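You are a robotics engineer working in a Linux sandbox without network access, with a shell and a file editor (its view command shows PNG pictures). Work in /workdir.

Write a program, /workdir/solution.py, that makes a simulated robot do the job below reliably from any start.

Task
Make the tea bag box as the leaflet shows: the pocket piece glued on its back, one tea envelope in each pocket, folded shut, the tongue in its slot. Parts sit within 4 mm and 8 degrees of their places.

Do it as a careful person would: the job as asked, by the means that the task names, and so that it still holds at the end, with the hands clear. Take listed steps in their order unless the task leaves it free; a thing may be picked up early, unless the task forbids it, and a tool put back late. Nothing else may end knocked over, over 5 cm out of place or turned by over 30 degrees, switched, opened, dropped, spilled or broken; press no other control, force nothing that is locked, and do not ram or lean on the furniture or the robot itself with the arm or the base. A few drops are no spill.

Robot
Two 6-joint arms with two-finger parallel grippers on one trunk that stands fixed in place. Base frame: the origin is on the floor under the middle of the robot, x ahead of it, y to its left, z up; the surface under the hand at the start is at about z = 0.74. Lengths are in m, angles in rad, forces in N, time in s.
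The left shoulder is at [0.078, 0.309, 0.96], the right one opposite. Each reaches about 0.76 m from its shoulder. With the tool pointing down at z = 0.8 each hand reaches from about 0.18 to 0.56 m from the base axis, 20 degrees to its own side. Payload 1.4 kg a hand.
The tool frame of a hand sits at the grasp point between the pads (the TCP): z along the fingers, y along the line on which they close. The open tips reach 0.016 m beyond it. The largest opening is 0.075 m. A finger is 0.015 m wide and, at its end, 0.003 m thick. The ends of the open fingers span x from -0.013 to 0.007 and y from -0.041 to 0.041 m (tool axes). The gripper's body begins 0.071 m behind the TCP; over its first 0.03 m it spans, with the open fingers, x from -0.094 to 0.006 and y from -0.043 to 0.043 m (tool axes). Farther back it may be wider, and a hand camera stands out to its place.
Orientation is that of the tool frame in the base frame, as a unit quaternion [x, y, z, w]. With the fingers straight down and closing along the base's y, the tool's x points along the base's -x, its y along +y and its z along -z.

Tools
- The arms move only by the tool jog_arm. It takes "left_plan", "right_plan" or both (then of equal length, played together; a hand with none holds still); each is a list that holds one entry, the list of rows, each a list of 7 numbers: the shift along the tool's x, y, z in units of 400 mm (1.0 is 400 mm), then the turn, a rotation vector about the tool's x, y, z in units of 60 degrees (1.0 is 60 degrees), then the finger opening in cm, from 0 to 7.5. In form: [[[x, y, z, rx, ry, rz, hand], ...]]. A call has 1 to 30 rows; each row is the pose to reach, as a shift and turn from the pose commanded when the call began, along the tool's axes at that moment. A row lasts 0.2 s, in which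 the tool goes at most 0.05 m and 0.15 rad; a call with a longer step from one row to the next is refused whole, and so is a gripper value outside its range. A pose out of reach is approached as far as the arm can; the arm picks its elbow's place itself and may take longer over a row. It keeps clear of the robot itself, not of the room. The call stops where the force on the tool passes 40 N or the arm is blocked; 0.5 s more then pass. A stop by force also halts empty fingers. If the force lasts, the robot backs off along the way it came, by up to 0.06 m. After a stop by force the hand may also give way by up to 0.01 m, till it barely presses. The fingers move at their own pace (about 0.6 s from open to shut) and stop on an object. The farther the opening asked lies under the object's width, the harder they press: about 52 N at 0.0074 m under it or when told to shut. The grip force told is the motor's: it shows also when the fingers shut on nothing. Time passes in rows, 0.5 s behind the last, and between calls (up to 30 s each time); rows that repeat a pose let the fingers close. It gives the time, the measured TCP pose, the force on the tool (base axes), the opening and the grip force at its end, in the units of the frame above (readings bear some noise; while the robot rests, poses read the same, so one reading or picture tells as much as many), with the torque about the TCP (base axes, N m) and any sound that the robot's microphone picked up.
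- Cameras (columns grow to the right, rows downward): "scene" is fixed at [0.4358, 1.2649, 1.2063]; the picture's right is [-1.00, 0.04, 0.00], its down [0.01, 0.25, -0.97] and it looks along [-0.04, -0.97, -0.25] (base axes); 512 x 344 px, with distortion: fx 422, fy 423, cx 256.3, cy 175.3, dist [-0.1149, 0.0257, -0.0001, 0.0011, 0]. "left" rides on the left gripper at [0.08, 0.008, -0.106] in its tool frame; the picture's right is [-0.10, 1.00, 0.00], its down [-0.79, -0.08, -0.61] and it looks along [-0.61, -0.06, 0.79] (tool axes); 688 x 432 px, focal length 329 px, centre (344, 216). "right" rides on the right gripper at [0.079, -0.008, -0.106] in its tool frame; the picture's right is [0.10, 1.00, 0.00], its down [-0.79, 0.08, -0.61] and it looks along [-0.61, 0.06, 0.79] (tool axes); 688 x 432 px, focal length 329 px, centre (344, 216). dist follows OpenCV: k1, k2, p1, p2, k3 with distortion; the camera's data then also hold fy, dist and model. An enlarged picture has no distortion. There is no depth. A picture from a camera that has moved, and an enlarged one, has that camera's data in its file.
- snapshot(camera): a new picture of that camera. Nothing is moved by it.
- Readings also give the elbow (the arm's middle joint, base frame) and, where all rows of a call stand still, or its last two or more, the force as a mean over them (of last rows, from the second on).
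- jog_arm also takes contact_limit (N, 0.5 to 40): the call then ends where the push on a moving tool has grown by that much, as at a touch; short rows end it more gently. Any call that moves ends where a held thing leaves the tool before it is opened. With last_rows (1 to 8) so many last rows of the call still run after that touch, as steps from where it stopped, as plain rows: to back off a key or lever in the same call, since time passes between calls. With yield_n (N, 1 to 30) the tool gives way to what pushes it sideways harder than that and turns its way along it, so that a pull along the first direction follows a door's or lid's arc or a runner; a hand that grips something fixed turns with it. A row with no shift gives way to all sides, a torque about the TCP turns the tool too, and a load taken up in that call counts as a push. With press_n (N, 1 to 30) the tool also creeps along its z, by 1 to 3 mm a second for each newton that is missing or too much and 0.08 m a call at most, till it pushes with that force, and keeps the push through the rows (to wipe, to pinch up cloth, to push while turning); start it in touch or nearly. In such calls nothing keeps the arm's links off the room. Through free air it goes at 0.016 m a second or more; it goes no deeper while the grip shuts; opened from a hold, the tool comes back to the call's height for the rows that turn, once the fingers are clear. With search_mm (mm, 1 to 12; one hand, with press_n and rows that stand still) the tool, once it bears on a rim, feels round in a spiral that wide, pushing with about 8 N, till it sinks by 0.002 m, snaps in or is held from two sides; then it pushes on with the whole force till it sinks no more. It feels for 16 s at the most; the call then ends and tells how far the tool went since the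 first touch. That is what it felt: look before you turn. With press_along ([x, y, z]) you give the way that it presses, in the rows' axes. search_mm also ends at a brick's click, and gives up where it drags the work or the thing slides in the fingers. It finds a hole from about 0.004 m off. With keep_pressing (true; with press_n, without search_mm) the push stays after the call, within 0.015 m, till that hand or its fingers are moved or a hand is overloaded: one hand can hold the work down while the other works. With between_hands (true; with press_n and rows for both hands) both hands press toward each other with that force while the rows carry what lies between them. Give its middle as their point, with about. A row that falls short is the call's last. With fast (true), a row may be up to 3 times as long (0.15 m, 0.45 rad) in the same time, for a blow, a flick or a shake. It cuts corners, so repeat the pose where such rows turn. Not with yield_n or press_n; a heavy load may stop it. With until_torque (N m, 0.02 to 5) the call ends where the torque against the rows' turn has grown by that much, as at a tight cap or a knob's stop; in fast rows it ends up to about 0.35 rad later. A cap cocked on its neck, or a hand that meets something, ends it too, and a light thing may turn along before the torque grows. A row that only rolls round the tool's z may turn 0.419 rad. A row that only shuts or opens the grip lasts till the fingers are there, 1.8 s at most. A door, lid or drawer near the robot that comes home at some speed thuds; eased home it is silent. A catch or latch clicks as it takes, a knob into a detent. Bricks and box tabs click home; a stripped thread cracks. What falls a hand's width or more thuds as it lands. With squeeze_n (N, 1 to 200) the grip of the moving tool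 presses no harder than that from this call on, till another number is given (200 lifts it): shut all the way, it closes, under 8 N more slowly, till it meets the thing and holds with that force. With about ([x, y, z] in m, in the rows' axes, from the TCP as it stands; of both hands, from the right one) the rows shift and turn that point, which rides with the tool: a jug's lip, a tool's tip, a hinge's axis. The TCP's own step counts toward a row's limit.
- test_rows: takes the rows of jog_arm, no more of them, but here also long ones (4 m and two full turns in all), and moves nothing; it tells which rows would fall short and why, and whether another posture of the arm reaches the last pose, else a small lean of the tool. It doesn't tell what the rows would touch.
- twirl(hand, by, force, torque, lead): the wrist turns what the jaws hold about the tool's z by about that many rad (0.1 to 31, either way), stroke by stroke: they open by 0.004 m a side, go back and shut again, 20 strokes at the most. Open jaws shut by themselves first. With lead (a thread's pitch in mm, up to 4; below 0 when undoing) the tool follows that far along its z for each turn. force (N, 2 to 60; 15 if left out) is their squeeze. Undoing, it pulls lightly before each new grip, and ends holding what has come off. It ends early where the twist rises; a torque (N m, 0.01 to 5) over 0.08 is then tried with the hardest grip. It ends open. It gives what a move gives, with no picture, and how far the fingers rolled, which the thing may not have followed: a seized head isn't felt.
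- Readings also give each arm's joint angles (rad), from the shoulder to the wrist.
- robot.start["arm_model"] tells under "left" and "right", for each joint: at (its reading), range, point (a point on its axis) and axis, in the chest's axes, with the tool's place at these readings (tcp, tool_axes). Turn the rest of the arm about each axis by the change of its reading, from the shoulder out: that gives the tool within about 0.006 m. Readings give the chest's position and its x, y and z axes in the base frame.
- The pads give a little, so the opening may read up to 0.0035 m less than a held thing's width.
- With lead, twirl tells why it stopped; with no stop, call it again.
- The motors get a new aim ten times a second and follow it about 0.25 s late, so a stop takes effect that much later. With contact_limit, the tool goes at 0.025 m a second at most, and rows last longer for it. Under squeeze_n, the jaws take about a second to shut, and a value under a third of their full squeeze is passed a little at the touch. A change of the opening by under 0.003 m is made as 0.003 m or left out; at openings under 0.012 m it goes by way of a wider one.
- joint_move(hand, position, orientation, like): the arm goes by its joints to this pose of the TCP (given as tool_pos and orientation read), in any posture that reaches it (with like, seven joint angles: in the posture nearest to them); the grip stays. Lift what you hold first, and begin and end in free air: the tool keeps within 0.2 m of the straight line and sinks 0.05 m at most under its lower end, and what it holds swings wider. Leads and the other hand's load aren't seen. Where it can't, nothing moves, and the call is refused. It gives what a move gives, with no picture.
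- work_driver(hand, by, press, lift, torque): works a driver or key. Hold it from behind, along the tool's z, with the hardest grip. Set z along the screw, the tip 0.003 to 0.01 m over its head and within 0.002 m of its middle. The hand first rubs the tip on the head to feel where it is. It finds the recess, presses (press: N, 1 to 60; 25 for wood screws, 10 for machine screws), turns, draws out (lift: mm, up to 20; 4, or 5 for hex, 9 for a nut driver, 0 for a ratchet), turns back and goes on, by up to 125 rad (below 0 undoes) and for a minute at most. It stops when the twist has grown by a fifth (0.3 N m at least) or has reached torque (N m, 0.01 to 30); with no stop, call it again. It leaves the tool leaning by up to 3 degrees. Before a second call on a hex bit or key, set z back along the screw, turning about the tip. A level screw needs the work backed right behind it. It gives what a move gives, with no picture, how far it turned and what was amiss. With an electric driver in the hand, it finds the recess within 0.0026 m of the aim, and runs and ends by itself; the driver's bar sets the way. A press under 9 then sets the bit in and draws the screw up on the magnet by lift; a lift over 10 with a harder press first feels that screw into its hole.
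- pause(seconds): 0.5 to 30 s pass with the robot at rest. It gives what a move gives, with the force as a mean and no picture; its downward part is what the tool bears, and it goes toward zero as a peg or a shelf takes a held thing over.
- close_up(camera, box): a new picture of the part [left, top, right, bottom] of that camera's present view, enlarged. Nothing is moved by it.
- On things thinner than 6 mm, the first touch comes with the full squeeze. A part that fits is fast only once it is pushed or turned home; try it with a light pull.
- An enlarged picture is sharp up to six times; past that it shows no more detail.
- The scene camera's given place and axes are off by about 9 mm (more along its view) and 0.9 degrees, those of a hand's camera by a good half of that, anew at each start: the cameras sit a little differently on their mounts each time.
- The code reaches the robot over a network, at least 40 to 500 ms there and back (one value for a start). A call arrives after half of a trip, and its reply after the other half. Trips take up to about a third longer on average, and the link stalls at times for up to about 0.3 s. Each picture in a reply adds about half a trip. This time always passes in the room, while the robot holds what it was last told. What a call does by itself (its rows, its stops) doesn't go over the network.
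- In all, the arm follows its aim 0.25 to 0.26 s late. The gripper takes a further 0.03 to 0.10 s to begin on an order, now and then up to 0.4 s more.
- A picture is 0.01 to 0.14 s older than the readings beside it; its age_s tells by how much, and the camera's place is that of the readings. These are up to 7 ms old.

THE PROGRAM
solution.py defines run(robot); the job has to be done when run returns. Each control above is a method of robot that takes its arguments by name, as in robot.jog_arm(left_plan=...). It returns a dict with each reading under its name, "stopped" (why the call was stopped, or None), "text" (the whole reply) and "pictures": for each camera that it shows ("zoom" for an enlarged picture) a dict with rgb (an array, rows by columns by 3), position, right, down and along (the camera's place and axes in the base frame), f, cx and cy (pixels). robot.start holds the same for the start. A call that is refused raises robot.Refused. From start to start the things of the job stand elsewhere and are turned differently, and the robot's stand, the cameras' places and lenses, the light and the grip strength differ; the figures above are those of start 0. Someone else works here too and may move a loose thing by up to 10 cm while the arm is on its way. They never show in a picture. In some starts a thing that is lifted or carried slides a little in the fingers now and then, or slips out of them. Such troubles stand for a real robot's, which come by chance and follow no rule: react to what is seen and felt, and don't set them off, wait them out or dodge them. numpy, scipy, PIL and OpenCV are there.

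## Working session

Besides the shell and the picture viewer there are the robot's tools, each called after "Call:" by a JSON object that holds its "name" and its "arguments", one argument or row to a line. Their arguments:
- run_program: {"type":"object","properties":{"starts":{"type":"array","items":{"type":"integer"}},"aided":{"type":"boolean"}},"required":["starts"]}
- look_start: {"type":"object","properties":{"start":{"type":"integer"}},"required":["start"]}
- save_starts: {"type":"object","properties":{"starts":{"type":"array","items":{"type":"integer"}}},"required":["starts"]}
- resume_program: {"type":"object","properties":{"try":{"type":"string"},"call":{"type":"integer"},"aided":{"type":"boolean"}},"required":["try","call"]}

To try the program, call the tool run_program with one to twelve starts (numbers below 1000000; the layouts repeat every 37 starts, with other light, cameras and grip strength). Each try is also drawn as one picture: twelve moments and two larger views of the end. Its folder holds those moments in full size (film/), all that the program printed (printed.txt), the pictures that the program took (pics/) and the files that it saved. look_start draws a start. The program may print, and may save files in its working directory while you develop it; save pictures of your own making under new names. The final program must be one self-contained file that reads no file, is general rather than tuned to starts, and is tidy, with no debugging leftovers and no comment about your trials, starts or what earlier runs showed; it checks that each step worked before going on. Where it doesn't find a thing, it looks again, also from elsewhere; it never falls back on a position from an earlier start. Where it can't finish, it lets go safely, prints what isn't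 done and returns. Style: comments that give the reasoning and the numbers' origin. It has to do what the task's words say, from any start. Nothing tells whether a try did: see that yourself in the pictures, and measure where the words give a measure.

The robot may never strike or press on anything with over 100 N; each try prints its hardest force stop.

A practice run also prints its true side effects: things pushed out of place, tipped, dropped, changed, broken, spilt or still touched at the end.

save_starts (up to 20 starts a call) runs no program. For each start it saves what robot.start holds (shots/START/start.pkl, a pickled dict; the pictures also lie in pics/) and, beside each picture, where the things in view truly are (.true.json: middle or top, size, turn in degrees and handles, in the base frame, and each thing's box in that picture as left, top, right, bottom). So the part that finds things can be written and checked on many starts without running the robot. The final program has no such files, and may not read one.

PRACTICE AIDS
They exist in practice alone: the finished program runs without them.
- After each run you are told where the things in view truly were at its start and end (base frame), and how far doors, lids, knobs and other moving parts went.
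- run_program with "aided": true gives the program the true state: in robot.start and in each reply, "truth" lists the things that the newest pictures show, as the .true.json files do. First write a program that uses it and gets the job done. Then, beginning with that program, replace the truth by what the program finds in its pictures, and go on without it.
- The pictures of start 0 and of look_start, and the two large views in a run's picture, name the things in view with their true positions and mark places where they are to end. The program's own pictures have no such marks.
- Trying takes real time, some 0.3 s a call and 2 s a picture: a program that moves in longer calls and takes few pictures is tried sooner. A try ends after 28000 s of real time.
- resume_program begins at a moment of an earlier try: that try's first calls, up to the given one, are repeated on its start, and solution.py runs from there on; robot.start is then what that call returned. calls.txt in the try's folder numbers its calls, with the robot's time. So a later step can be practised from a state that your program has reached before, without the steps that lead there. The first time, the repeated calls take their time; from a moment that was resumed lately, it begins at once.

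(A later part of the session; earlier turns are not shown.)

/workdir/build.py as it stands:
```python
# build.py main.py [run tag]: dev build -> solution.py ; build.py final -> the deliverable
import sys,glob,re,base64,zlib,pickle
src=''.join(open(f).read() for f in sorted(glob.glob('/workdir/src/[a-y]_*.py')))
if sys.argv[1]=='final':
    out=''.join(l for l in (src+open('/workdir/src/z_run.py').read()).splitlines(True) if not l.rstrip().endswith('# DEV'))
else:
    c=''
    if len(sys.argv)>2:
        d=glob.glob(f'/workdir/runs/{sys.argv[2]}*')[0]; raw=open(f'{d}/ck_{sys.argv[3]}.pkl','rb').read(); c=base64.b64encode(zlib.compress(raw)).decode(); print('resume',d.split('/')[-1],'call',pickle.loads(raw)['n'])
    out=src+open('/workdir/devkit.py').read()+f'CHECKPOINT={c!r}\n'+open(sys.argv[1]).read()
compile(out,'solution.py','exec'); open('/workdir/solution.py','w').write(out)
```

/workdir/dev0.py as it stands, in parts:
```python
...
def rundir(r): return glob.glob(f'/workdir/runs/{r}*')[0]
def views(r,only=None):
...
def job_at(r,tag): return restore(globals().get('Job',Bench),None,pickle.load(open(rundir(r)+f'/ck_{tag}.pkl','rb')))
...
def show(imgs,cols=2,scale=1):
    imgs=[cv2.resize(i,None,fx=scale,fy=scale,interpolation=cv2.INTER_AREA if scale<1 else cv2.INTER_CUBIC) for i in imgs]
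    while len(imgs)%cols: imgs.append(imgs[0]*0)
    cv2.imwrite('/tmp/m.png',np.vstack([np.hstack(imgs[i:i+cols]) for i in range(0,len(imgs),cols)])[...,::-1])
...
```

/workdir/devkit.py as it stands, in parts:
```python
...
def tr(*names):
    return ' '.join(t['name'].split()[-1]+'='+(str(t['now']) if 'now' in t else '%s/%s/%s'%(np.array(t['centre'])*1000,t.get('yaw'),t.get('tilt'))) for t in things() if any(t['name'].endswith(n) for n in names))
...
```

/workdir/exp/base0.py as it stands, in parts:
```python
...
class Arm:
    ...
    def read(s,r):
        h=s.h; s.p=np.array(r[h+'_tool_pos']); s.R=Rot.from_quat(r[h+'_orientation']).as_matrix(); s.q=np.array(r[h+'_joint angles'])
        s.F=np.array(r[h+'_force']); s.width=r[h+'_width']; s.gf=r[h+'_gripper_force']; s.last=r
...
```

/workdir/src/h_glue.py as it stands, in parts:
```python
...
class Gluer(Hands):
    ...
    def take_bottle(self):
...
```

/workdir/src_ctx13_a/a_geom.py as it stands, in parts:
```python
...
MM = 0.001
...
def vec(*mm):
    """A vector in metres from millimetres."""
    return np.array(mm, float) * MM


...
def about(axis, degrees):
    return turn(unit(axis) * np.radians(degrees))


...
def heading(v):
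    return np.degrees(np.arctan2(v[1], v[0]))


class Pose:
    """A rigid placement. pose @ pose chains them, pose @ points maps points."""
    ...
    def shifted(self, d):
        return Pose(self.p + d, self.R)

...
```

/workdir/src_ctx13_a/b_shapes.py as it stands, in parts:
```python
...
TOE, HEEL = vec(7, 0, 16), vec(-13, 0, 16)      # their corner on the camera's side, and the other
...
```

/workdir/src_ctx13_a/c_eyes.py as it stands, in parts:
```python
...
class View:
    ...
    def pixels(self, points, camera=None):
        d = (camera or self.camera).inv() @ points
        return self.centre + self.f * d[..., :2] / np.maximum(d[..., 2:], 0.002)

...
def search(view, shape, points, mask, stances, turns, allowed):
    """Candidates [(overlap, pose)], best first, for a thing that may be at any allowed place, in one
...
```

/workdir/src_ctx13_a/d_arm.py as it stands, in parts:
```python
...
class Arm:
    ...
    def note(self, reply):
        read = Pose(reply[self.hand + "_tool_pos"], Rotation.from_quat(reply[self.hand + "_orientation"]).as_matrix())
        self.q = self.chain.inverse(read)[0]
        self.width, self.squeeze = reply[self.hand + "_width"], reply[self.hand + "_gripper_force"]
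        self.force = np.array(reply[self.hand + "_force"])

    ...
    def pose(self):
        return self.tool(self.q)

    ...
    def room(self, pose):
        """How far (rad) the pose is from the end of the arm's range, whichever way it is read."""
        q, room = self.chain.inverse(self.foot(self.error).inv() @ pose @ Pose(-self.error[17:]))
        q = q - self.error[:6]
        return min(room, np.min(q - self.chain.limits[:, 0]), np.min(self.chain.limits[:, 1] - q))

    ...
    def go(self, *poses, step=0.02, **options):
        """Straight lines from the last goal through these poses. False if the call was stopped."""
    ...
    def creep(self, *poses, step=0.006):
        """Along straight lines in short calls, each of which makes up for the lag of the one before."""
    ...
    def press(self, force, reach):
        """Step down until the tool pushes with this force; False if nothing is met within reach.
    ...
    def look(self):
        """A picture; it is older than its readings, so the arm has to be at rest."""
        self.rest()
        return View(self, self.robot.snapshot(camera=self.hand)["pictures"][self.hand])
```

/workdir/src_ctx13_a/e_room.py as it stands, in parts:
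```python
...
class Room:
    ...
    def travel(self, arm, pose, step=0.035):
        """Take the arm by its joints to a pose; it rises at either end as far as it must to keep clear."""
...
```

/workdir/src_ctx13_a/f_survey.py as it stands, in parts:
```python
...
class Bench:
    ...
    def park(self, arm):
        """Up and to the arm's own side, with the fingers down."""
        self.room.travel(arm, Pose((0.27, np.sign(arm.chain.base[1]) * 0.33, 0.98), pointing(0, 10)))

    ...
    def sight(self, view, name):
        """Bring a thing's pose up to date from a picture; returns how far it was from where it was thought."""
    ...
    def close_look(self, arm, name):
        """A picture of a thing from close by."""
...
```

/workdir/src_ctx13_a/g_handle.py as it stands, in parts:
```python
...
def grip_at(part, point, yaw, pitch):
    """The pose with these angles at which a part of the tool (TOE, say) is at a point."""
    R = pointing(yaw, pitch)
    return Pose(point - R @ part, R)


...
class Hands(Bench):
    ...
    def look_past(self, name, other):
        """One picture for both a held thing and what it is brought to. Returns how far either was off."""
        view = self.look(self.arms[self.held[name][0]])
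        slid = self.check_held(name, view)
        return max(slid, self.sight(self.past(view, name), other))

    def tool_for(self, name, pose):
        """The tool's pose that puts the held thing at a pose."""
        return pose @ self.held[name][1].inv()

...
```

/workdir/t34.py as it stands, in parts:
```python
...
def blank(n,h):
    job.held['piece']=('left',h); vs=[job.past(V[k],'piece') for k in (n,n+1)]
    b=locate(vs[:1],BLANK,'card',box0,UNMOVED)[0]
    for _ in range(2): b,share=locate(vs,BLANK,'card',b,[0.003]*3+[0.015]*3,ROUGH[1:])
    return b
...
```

View /tmp/m.png

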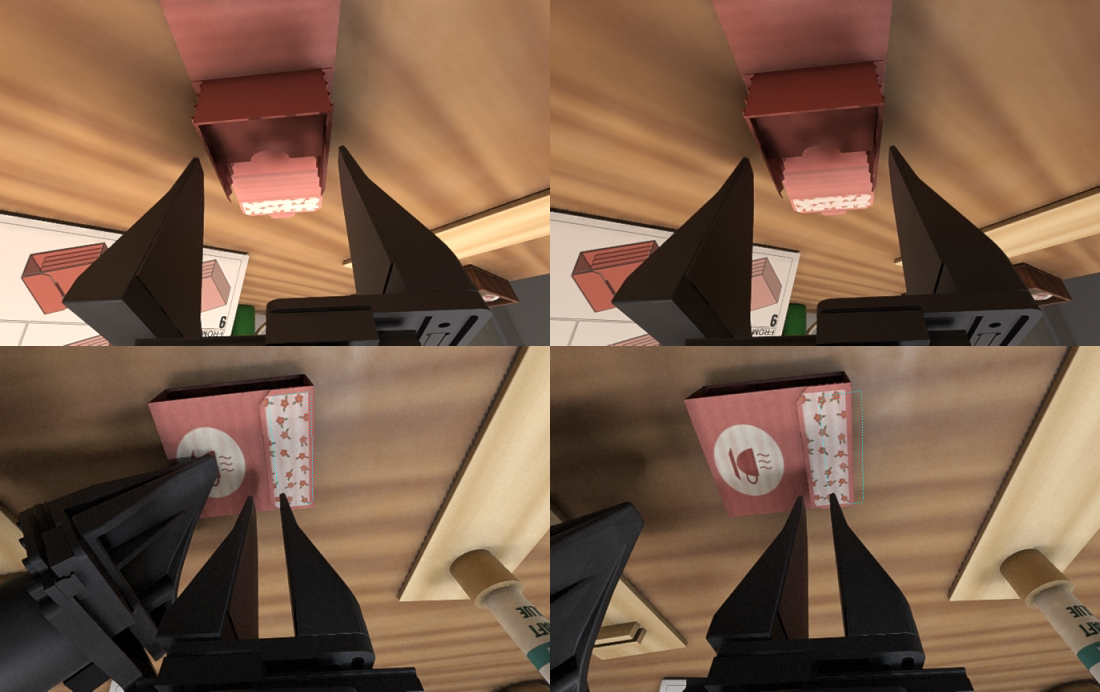

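```bash
cd /workdir && cat > t74.py <<'EOF'
exec(open('/workdir/dev0.py').read())
import re
for r in ('073_start6','079_start6','079_start3','079_start4','079_start5','079_start7','079_start8'):
    lg=pickle.load(open(rundir(r)+'/log.pkl','rb'))['log']; L={n:(name,kw,x) for n,name,kw,x in lg}
    txt=open(rundir(r)+'/out.txt').read(); print(r)
    for m in re.finditer(r'#(\d+) t\d+   lift (\S+)',txt):
        n=int(m[1]); z0=L[n][2]['left_tool_pos'][2]
        print('  lift',m[2],' dz',[round((L[k][2]['left_tool_pos'][2]-z0)*1000,1) for k in range(n-3,n+11) if 'left_tool_pos' in L[k][2]],'F',[round(L[k][2]['left_force'][2]) for k in range(n-3,n+11) if 'left_tool_pos' in L[k][2]])
    for m in list(re.finditer(r'#(\d+) t\d+   shut on box',txt))[:1]:
        n=int(m[1]); print('  rise',[(L[k][2][h+'_force'],round(L[k][2][h+'_tool_pos'][2]*1000)) for k in (n,n+1) for h in('left','right') if h+'_plan' in L[k][1]])
    print('  ',re.findall(r'dots.*',txt))
EOF
python3 t74.py
```

```text
073_start6
  lift 0.4849  dz [3.3, 2.1, 1.0, 0.0, 0.8, 1.3, 1.5, 1.7, 2.2, 3.5, 4.1, 3.0, 2.8, 15.3] F [0, 0, -1, 5, 2, -1, -1, -2, 0, 0, -1, -1, -1, -2]
  lift 0.3615  dz [3.2, 1.8, 0.4, 0.0, 1.4, 1.7, 1.8, 1.7, 2.4, 2.4, 2.5, 3.2, 3.0, 14.7] F [0, 2, 0, 5, 0, 0, 0, 0, -1, -1, -1, 0, -2, -2]
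  rise [([2.3, -3.1, 1.0], 765), ([0.5, -0.5, -1.2], 791)]
   ['dots [1. 1.]']
079_start6
  lift -1.0619  dz [1.7, 0.4, -0.1, 0.0, 0.4, 0.8, 1.3, 2.6, 2.6, 3.3, 2.8, 3.1, 2.5, 15.2] F [-1, 0, 3, 6, 3, 1, -2, -2, -1, -2, 0, -1, -2, -1]
  lift -0.7598  dz [2.6, 0.5, 0.2, 0.0, 1.0, 1.5, 1.5, 1.6, 1.7, 3.1, 2.3, 2.3, 3.0, 14.9] F [0, 2, 2, 7, 1, -1, 0, -1, 1, -1, -1, -1, -1, -2]
  rise [([0.8, 0.7, 1.6], 766), ([-2.9, 1.6, -14.9], 782)]
   ['dots [1. 1.]']
079_start3
  lift 0.7952  dz [1.9, 0.6, 0.3, 0.0, 0.9, 1.4, 1.7, 2.1, 3.0, 2.1, 3.2, 3.1, 2.1, 14.9] F [0, 1, 0, 9, 1, -1, 0, -2, 0, -1, -1, -2, -2, -2]
  lift 0.508  dz [3.1, 1.8, 0.8, 0.0, 1.2, 1.7, 1.5, 1.9, 2.7, 3.1, 2.4, 2.5, 2.4, 14.9] F [0, 1, 1, 5, 0, -1, -1, -2, 0, -2, -1, -1, 0, -3]
   ['dots [1. 1.]']
079_start4
  lift 2.4243  dz [1.8, 1.3, 0.5, 0.0, 0.8, 1.9, 4.4, 4.7, 3.2, 2.9, 2.4, 2.4, 3.1, 12.5] F [0, 0, 0, 6, 0, -2, -1, 0, 0, -1, 0, 0, 1, -2]
  lift 1.1725  dz [2.7, 1.0, 0.3, 0.0, 1.5, 2.6, 4.9, 3.2, 3.1, 2.7, 2.2, 3.1, 2.5, 11.9] F [0, 0, 4, 6, 0, -2, 0, 0, 0, 0, -1, -1, 1, -2]
  rise [([0.8, -0.6, -0.2], 761), ([0.6, 0.1, -1.8], 788)]
   ['dots [1. 1.]']
079_start5
  lift 0.3326  dz [3.8, 2.8, 0.7, 0.0, 0.6, 1.9, 3.4, 3.0, 3.3, 2.2, 3.4, 3.4, 2.9, 14.6] F [-1, 0, 1, 5, 1, -1, -2, -1, -1, -1, -1, -1, -2, -2]
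  lift 0.6533  dz [0.7, 0.4, 0.2, 0.0, 1.7, 2.5, 1.7, 2.5, 2.1, 2.4, 3.6, 3.2, 3.1, 16.3] F [1, 4, 4, 6, -1, -1, -1, -1, -1, 0, -1, -1, -2, -1]
  rise [([0.7, -0.9, 0.7], 761), ([0.5, -1.1, -1.6], 787)]
   ['dots [1. 1.]']
079_start7
  lift 0.5632  dz [4.2, 3.7, 0.9, 0.0, 0.6, 1.7, 2.6, 2.5, 2.2, 3.2, 2.5, 3.1, 3.3, 15.0] F [1, 0, 0, 7, 2, -1, -1, -1, -1, -1, -2, -1, 0, -1]
  lift -0.1613  dz [1.2, 0.7, 0.4, 0.0, 0.9, 2.8, 1.5, 1.6, 2.2, 3.0, 3.0, 3.1, 3.1, 14.5] F [0, 2, 4, 8, 1, -1, -1, -1, 0, 0, -1, -1, -2, -2]
  rise [([-0.5, -1.4, 3.5], 766), ([0.7, -2.0, -0.7], 794)]
   ['dots [1. 1.]']
079_start8
  lift 2.6031  dz [3.8, 2.0, 0.7, 0.0, 0.8, 1.3, 3.9, 3.9, 3.7, 3.0, 3.8, 3.7, 3.6, 13.2] F [2, 1, 0, 4, -1, -1, 0, 0, 0, -1, -1, -1, 0, -2]
  lift 1.5671  dz [3.6, 1.5, 0.4, 0.0, 0.6, 2.5, 4.1, 3.3, 4.2, 2.3, 4.0, 4.3, 3.6, 12.1] F [1, 0, 2, 7, 2, 0, -1, -1, -1, -1, -1, 0, 1, -3]
  rise [([-1.8, -0.4, 1.8], 767), ([2.1, 2.2, -1.3], 795)]
   ['dots [1. 1.]']
```

```bash
cd /workdir; cat > t75.py <<'EOF'
exec(open('/workdir/dev0.py').read())
import re
ims=[]
for r in ('079_start6','079_start7'):
    txt=open(rundir(r)+'/out.txt').read(); n=int(re.search(r'#(\d+) t\d+   dots',txt)[1]); v=views(r,(n,))[n]; job=job_at(r,'s3'); b=job.where['box']
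    g=b@(np.array([[(u,y,0) for u in np.arange(-50,50,.2)] for y in np.arange(-40,40,.2)])*MM); p=v.pixels(g).astype(np.float32)
    ims.append(cv2.remap(v.rgb,p[...,0],p[...,1],cv2.INTER_CUBIC))
show(ims)
EOF
python3 t75.py
```

```text
(no output)
```

View /tmp/m.png

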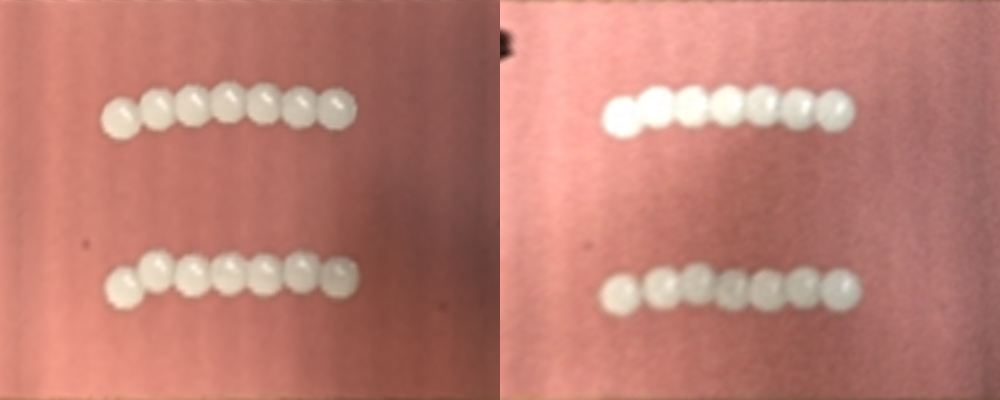

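```bash
cd /workdir && cat > m33.py <<'EOF'
def main(job):
    arm=job.left; blank=job.where['box']
    def tips(pose,u):
        point=pose@vec(u,0,0); return grip_at(HEEL,point,heading(point-arm.chain.base),20)
    arm.opening=0; u=115; job.room.travel(arm,tips(blank,u).shifted(Z*.05)); job.sight(job.look(arm),'box'); note(tr('box'))
    arm.creep(tips(blank,u).shifted(Z*.004),step=.015); arm.press(5,.012); d=vec(-40,0,0)
    for share in np.linspace(0,1,6)[1:]:
        arm.go(tips(blank.shifted(d*share),u).shifted(Z*(arm.goal@HEEL-blank.p)[2])); arm.press(5,.004); note(arm.pose,arm.force)
    arm.go(arm.goal.shifted(Z*.05)); job.look(arm); note(tr('box'))
    job.close_look(arm,'box')
EOF
python3 build.py m33.py 079_start6 s3; grep -n 'lift\|shut on bottle\|dots' runs/079_start6/out.txt | cut -c1-80
```

```text
resume 079_start6 call 297
66:#208 t273   shut on bottle 0.0288 26.3 [1.4 0.3 0.7]
71:#228 t292   lift -1.0619
74:#251 t314   lift -0.7598
81:#297 t360   dots [1. 1.]
```

Call:
{"name": "resume_program", "arguments": {
  "try": "079_start6",
  "call": 297,
  "aided": true
}}

```text
start 6: the program ran to its end; ended at 395 s after 39 calls; force stops 0; side effects: none; picture: runs/080_start6/film.png
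truly, at the start (base frame, m): tea bag box middle [0.51, 0.035, 0.741], turned -47.0 degrees; pleated pocket piece middle [0.454, 0.349, 0.792], turned -91.0 degrees; tea envelope middle [0.565, -0.205, 0.782], turned -85.0 degrees; tea envelope middle [0.385, -0.22, 0.782], turned -85.0 degrees; tea envelope middle [0.475, -0.212, 0.782], turned -85.0 degrees; tea bag box bottom middle [0.463, -0.009, 0.741], turned to 0.0 degrees (shut 90.0, open 0.0); tea bag box front middle [0.417, -0.053, 0.741], turned to 0.0 degrees (shut 90.0, open 0.0); tea bag box top middle [0.558, 0.081, 0.741], turned to 0.0 degrees (shut 90.0, open 0.0); tea bag box flap middle [0.583, 0.105, 0.741], turned to 0.0 degrees (shut 90.0, open 0.0); tea bag box tongue middle [0.598, 0.118, 0.741], turned to 0.0 degrees (shut 90.0, open 0.0); glue board middle [0.512, 0.348, 0.765], turned -91.0 degrees; craft glue middle [0.597, 0.346, 0.814], turned -91.0 degrees; sachet board middle [0.475, -0.212, 0.753], turned -85.0 degrees
truly, at the end (base frame, m): tea bag box middle [0.51, 0.035, 0.741], turned -47.0 degrees; pleated pocket piece middle [0.322, 0.193, 0.758], turned 162.0 degrees; tea envelope middle [0.565, -0.205, 0.782], turned -85.0 degrees; tea envelope middle [0.385, -0.22, 0.782], turned -85.0 degrees; tea envelope middle [0.475, -0.212, 0.782], turned -85.0 degrees; tea bag box bottom middle [0.463, -0.009, 0.741], turned to -0.0 degrees (shut 90.0, open 0.0); tea bag box front middle [0.417, -0.053, 0.741], turned to 0.0 degrees (shut 90.0, open 0.0); tea bag box top middle [0.558, 0.081, 0.741], turned to 0.2 degrees (shut 90.0, open 0.0); tea bag box flap middle [0.584, 0.105, 0.741], turned to -0.0 degrees (shut 90.0, open 0.0); tea bag box tongue middle [0.598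, 0.118, 0.741], turned to -0.0 degrees (shut 90.0, open 0.0); sachet board middle [0.475, -0.212, 0.753], turned -85.0 degrees; glue board middle [0.511, 0.348, 0.765], turned -91.0 degrees; craft glue middle [0.596, 0.347, 0.814], turned -91.0 degrees; leaflet middle [0.834, -0.044, 0.873], turned -82.0 degrees
truly, parts that move: tea bag box bottom turns from 90 (shut) to 0 (open) degrees: 0 at the start, 0 to 0 on the way, -0 at the end; tea bag box front turns from 90 (shut) to 0 (open) degrees: 0 at the start, 0 to 0 on the way, 0 at the end; tea bag box top turns from 90 (shut) to 0 (open) degrees: 0 at the start, 0 to 0.2 on the way, 0.2 at the end; tea bag box flap turns from 90 (shut) to 0 (open) degrees: 0 at the start, 0 to 0 on the way, -0 at the end; tea bag box tongue turns from 90 (shut) to 0 (open) degrees: 0 at the start, 0 to 0 on the way, -0 at the end
```

```bash
cd /workdir && ./o 080 170
```

```text
/workdir/runs/080_start6
#302 t366 box=[510.  35. 741.]/-47.0/0
#310 t373 ([407.6 -41.4 758.1] mm, [ 60.7 147.9 -10.5] deg) [ 2.4 -0.4 8.1]
#315 t377 ([404.  -42.2 757.6] mm, [ 61.3 146.7  -9.7] deg) [1.7 0.8 8.8]
#319 t380 ([396.9 -42.9 758. ] mm, [ 62.2 146.1 -10. ] deg) [2.1 0. 7.6]
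#324 t384 ([387.6 -42.4 757.6] mm, [ 63.2 145.8 -10.8] deg) [-1. 3.8 8.3]
#328 t387 ([382.3 -43.2 757.9] mm, [ 63.7 145.1 -10.3] deg) [ 1.4 0.6 10.1]
#332 t391 box=[510.  35. 741.]/-47.0/0
#336 t395 end cpu 0.9511
```

```bash
cd /workdir && cat > m33.py <<'EOF'
def drag(job,tag,d):
    arm=job.right; blank=job.where['box']
    def tips(pose,u):
        point=pose@vec(u,0,0); return grip_at(HEEL,point,heading(point-arm.chain.base),20)
    arm.opening=0; u=115; job.room.travel(arm,tips(blank,u).shifted(Z*.05)); job.look(arm); note(tag,'before',tr('box'))
    arm.creep(tips(blank,u).shifted(Z*.004),step=.015); arm.press(5,.012); d=blank.R@vec(d,0,0)
    for share in np.linspace(0,1,4)[1:]:
        arm.go(tips(blank.shifted(d*share),u).shifted(Z*(arm.goal@HEEL-blank.p)[2])); arm.press(5,.004)
    arm.go(arm.goal.shifted(Z*.05)); job.look(arm); note(tag,'after',tr('box')); job.sight(job.close_look(arm,'box'),'box'); job.park(arm)
def main(job):
    job.park(job.left); drag(job,'control',20)
    job.take_bottle(); arm=job.left
    for force,v in ((None,-18),(2,0),(10,18)):
        ahead=heading(job.where['box'].p-arm.chain.base)
        def nozzle(u,w): return job.tool_for('bottle',Pose(job.where['box']@vec(u,v,w),about(Z,ahead)))
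        job.room.travel(arm,nozzle(-25,40)); job.look_past('bottle','box'); arm.creep(nozzle(-25,6),step=.015)
        if force: arm.press(force,.015); note('pressed',(arm.pose.p-nozzle(-25,0).p)/MM,arm.force)
        arm.creep(nozzle(-25,3),step=.003); arm.creep(nozzle(25,2.5),step=.008); arm.go(nozzle(25,15)); job.park(arm); job.robot.pause(seconds=30)
        drag(job,f'force {force}',20 if force==2 else -20)
EOF
python3 build.py m33.py 079_start6 s2
```

```text
resume 079_start6 call 173
```

Call:
{"name": "resume_program", "arguments": {
  "try": "079_start6",
  "call": 173,
  "aided": true
}}

```text
start 6: the program ran to its end; ended at 561 s after 216 calls; force stops 0; side effects: cozy glue is still touched; picture: runs/081_start6/film.png
truly, at the start (base frame, m): tea bag box middle [0.51, 0.035, 0.741], turned -47.0 degrees; pleated pocket piece middle [0.454, 0.349, 0.792], turned -91.0 degrees; tea envelope middle [0.565, -0.205, 0.782], turned -85.0 degrees; tea envelope middle [0.385, -0.22, 0.782], turned -85.0 degrees; tea envelope middle [0.475, -0.212, 0.782], turned -85.0 degrees; tea bag box bottom middle [0.463, -0.009, 0.741], turned to 0.0 degrees (shut 90.0, open 0.0); tea bag box front middle [0.417, -0.053, 0.741], turned to 0.0 degrees (shut 90.0, open 0.0); tea bag box top middle [0.558, 0.081, 0.741], turned to 0.0 degrees (shut 90.0, open 0.0); tea bag box flap middle [0.583, 0.105, 0.741], turned to 0.0 degrees (shut 90.0, open 0.0); tea bag box tongue middle [0.598, 0.118, 0.741], turned to 0.0 degrees (shut 90.0, open 0.0); glue board middle [0.512, 0.348, 0.765], turned -91.0 degrees; craft glue middle [0.597, 0.346, 0.814], turned -91.0 degrees; sachet board middle [0.475, -0.212, 0.753], turned -85.0 degrees
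truly, at the end (base frame, m): tea bag box middle [0.513, 0.035, 0.741], turned -47.0 degrees; pleated pocket piece middle [0.322, 0.193, 0.758], turned 162.0 degrees; tea envelope middle [0.565, -0.205, 0.782], turned -85.0 degrees; tea envelope middle [0.385, -0.22, 0.782], turned -85.0 degrees; tea envelope middle [0.475, -0.212, 0.782], turned -85.0 degrees; craft glue middle [0.253, 0.335, 0.962], turned -93.0 degrees; sachet board middle [0.475, -0.212, 0.753], turned -85.0 degrees; glue board middle [0.512, 0.348, 0.765], turned -91.0 degrees; tea bag box front middle [0.419, -0.053, 0.741], turned to 0.0 degrees (shut 90.0, open 0.0); tea bag box bottom middle [0.465, -0.01, 0.741], turned to -0.0 degrees (shut 90.0, open 0.0)
truly, parts that move: tea bag box bottom turns from 90 (shut) to 0 (open) degrees: 0 at the start, 0 to 0.1 on the way, -0 at the end; tea bag box front turns from 90 (shut) to 0 (open) degrees: 0 at the start, 0 to 0 on the way, 0 at the end; tea bag box top turns from 90 (shut) to 0 (open) degrees: 0 at the start, 0 to 0.2 on the way, 0.2 at the end; tea bag box flap turns from 90 (shut) to 0 (open) degrees: 0 at the start, 0 to 0 on the way, -0 at the end; tea bag box tongue turns from 90 (shut) to 0 (open) degrees: 0 at the start, 0 to 0 on the way, 0 at the end
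```

```bash
cd /workdir && ./o 081 170
```

```text
/workdir/runs/081_start6
#177 t247 control before box=[510.  35. 741.]/-47.0/0
#197 t264 control after box=[504.  29. 741.]/-47.0/0
#217 t287   shut on bottle 0.0288 26.6 [ 0.1 -0.2 1.1]
#225 t295   held bottle 0.7078 ([41.9  0.  72.7] mm, [  -0.2 -149.8    0.6] deg) [-0.14 0.04 2.47] [-0.61 0.09 0.35]
#248 t352 force None before box=[504.  29. 741.]/-47.0/0
#260 t362 force None after box=[512.  35. 741.]/-47.0/0
#277 t382 pressed [-0.72 0.4 -1.01] [0. 0.3 8.1]
#292 t431 force 2 before box=[512.  35. 741.]/-47.0/0
#313 t449 force 2 after box=[507.  30. 741.]/-47.0/0
#349 t485 pressed [ 23.49 -14.23 -9.85] [ 1.1 -1.2 11. ]
#368 t540 force 10 before box=[507.  30. 741.]/-47.0/0
#384 t554 force 10 after box=[513.  35. 741.]/-47.0/0
#389 t561 end cpu 3.5293
```

```bash
cd /workdir && cat > m34.py <<'EOF'
exec_src=None
def drag(job,tag,d):
    arm=job.right; blank=job.where['box']
    def tips(pose,u):
        point=pose@vec(u,0,0); return grip_at(HEEL,point,heading(point-arm.chain.base),20)
    arm.opening=0; u=115; job.room.travel(arm,tips(blank,u).shifted(Z*.05)); job.look(arm); note(tag,'before',tr('box'))
    arm.creep(tips(blank,u).shifted(Z*.004),step=.015); arm.press(5,.012); d=blank.R@vec(d,0,0)
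    for share in np.linspace(0,1,4)[1:]:
        arm.go(tips(blank.shifted(d*share),u).shifted(Z*(arm.goal@HEEL-blank.p)[2])); arm.press(5,.004); note(arm.pose.p/MM,arm.force,tr('box'))
    arm.go(arm.goal.shifted(Z*.05)); job.look(arm); note(tag,'after',tr('box'))
def main(job):
    arm=job.left; arm.note(job.robot.start); arm.command=arm.q; arm.trim=np.zeros(6); arm.goal=arm.pose; arm.opening=2.4
    arm.go(arm.goal.shifted(Z*.03),step=.01); arm.go(arm.goal.shifted(vec(-30,40,60)))
    job.park(arm); job.robot.pause(seconds=30); drag(job,'x',25)
EOF
python3 build.py m34.py 079_start6 s2; python3 - <<'EOF'
import pickle,numpy as np
lg=pickle.load(open('/workdir/runs/079_start6/log.pkl','rb'))['log']
for n,name,kw,r in lg:
    if 220<=n<=263 and 'left_tool_pos' in r: print(n,name[:3],np.round(np.array(r['left_tool_pos'])*1000,1),r['left_force'],end=' | ' if n%2 else '\n')
EOF
```

```text
resume 079_start6 call 173
220 jog [521.2  61.  860. ] [0.3, 0.6, -0.1]
221 jog [521.   59.4 847.4] [0.2, 0.6, -0.4] | 222 jog [521.2  60.5 835.3] [-0.4, -0.1, 0.1]
223 jog [520.7  59.9 832.6] [-2.1, 1.1, -0.1] | 224 jog [521.2  59.6 832.2] [-0.4, 0.9, -0.7]
225 jog [521.2  60.5 829.1] [2.1, -0.7, -1.1] | 226 jog [521.6  59.8 827.8] [-1.2, 0.2, 0.4]
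227 jog [521.7  60.2 827.3] [-1.7, -0.3, 3.4] | 228 jog [521.6  59.2 827.4] [0.4, 0.2, 6.1]
229 jog [521.5  59.  827.8] [-0.3, -0.6, 2.7] | 230 jog [521.5  59.1 828.2] [3.7, -1.6, 1.0]
231 jog [516.3  55.2 828.7] [1.3, -1.7, -2.1] | 232 jog [510.3  51.2 830. ] [2.3, -0.6, -1.6]
233 jog [503.7  45.6 830. ] [2.9, -2.1, -1.2] | 234 jog [499.7  41.2 830.7] [3.0, -1.8, -1.6]
235 jog [495.   35.5 830.2] [2.0, -1.8, 0.2] | 236 jog [489.8  30.5 830.5] [3.3, -1.6, -1.0]
237 jog [484.3  25.6 829.9] [2.2, -1.8, -1.8] | 238 jog [485.5  25.3 842.6] [-0.9, 0.4, -1.2]
239 jog [545.6  35.3 869.8] [-5.1, 2.4, -1.2] | 240 pau [545.9  35.4 870.2] [-3.4, 2.4, -1.0]
241 pau [546.   35.4 870.2] [-3.0, 1.7, -0.3] | 243 jog [544.2  34.8 858.4] [0.3, 0.1, 1.2] | 244 jog [545.1  34.1 846.5] [0.1, 0.1, 0.6]
245 jog [545.3  33.1 834.4] [-2.3, 0.7, 1.5] | 246 jog [545.1  32.3 833.8] [0.3, 0.7, 0.2]
247 jog [543.7  32.9 831.2] [1.3, -0.4, 0.8] | 248 jog [544.2  32.7 830.2] [2.1, -1.3, -0.4]
249 jog [544.7  32.6 828.1] [-1.0, 1.4, 1.6] | 250 jog [544.7  32.7 827.8] [-2.7, 1.5, 2.4]
251 jog [545.9  32.3 827.6] [1.4, -0.2, 6.9] | 252 jog [545.8  32.  828.6] [0.4, 0.3, 1.0]
253 jog [545.8  32.1 829.1] [3.0, -1.1, -1.4] | 254 jog [538.2  28.6 829.1] [2.8, -1.5, -0.4]
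255 jog [534.2  22.9 829.2] [2.5, -1.0, -0.8] | 256 jog [527.2  19.4 829.3] [1.5, 0.1, 1.4]
257 jog [523.9  13.3 830.7] [2.8, -1.1, -1.2] | 258 jog [518.3   8.2 829.9] [2.0, -1.1, -1.4]
259 jog [513.1   3.8 829.9] [2.0, -0.8, -1.2] | 260 jog [ 5.086e+02 -7.000e-01  8.306e+02] [2.5, -1.7, -1.1]
261 jog [508.5  -1.1 842.5] [-0.1, 0.0, -2.1] | 262 jog [596.4 348.4 893.4] [2.7, 0.7, -1.1]
263 jog [598.8 346.4 891.7] [-0.3, 1.2, 0.1] | 
```

Call:
{"name": "resume_program", "arguments": {
  "try": "079_start6",
  "call": 240,
  "aided": true
}}

```text
start 6: the program ran to its end; ended at 364 s after 28 calls; force stops 0; side effects: cozy glue is still touched; picture: runs/082_start6/film.png
truly, at the start (base frame, m): tea bag box middle [0.51, 0.035, 0.741], turned -47.0 degrees; pleated pocket piece middle [0.454, 0.349, 0.792], turned -91.0 degrees; tea envelope middle [0.565, -0.205, 0.782], turned -85.0 degrees; tea envelope middle [0.385, -0.22, 0.782], turned -85.0 degrees; tea envelope middle [0.475, -0.212, 0.782], turned -85.0 degrees; tea bag box bottom middle [0.463, -0.009, 0.741], turned to 0.0 degrees (shut 90.0, open 0.0); tea bag box front middle [0.417, -0.053, 0.741], turned to 0.0 degrees (shut 90.0, open 0.0); tea bag box top middle [0.558, 0.081, 0.741], turned to 0.0 degrees (shut 90.0, open 0.0); tea bag box flap middle [0.583, 0.105, 0.741], turned to 0.0 degrees (shut 90.0, open 0.0); tea bag box tongue middle [0.598, 0.118, 0.741], turned to 0.0 degrees (shut 90.0, open 0.0); glue board middle [0.512, 0.348, 0.765], turned -91.0 degrees; craft glue middle [0.597, 0.346, 0.814], turned -91.0 degrees; sachet board middle [0.475, -0.212, 0.753], turned -85.0 degrees
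truly, at the end (base frame, m): tea bag box middle [0.51, 0.035, 0.741], turned -47.0 degrees; pleated pocket piece middle [0.322, 0.193, 0.758], turned 162.0 degrees; tea envelope middle [0.565, -0.205, 0.782], turned -85.0 degrees; tea envelope middle [0.385, -0.22, 0.782], turned -85.0 degrees; craft glue middle [0.262, 0.332, 0.956], turned -94.0 degrees; tea bag box front middle [0.417, -0.053, 0.741], turned to 0.0 degrees (shut 90.0, open 0.0); tea bag box bottom middle [0.463, -0.009, 0.741], turned to -0.0 degrees (shut 90.0, open 0.0); sachet board middle [0.475, -0.212, 0.753], turned -85.0 degrees; tea bag box top middle [0.558, 0.081, 0.741], turned to 0.2 degrees (shut 90.0, open 0.0); tea bag box flap middle [0.584, 0.105, 0.741], turned to -0.0 degrees (shut 90.0, open 0.0); glue board middle [0.511, 0.348, 0.765], turned -91.0 degrees; leaflet middle [0.834, -0.044, 0.873], turned -82.0 degrees
truly, parts that move: tea bag box bottom turns from 90 (shut) to 0 (open) degrees: 0 at the start, 0 to 0 on the way, -0 at the end; tea bag box front turns from 90 (shut) to 0 (open) degrees: 0 at the start, 0 to 0 on the way, 0 at the end; tea bag box top turns from 90 (shut) to 0 (open) degrees: 0 at the start, 0 to 0.2 on the way, 0.2 at the end; tea bag box flap turns from 90 (shut) to 0 (open) degrees: 0 at the start, 0 to 0 on the way, -0 at the end; tea bag box tongue turns from 90 (shut) to 0 (open) degrees: 0 at the start, 0 to 0 on the way, -0 at the end
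```

```bash
cd /workdir && ./o 082 170
```

```text
/workdir/runs/082_start6
#180 t345 x before box=[510.  35. 741.]/-47.0/0
#189 t354 [408.21 -62.96 757.45] [0.4 1.6 8.3] box=[510.  35. 741.]/-47.0/0
#193 t357 [404.16 -67.18 756.87] [-2.4 -0.3 7.8] box=[510.  35. 741.]/-47.0/0
#197 t360 [399.55 -71.32 756.95] [0. 2.1 8.2] box=[510.  35. 741.]/-47.0/0
#201 t363 x after box=[510.  35. 741.]/-47.0/0
#201 t363 end cpu 0.8686
```

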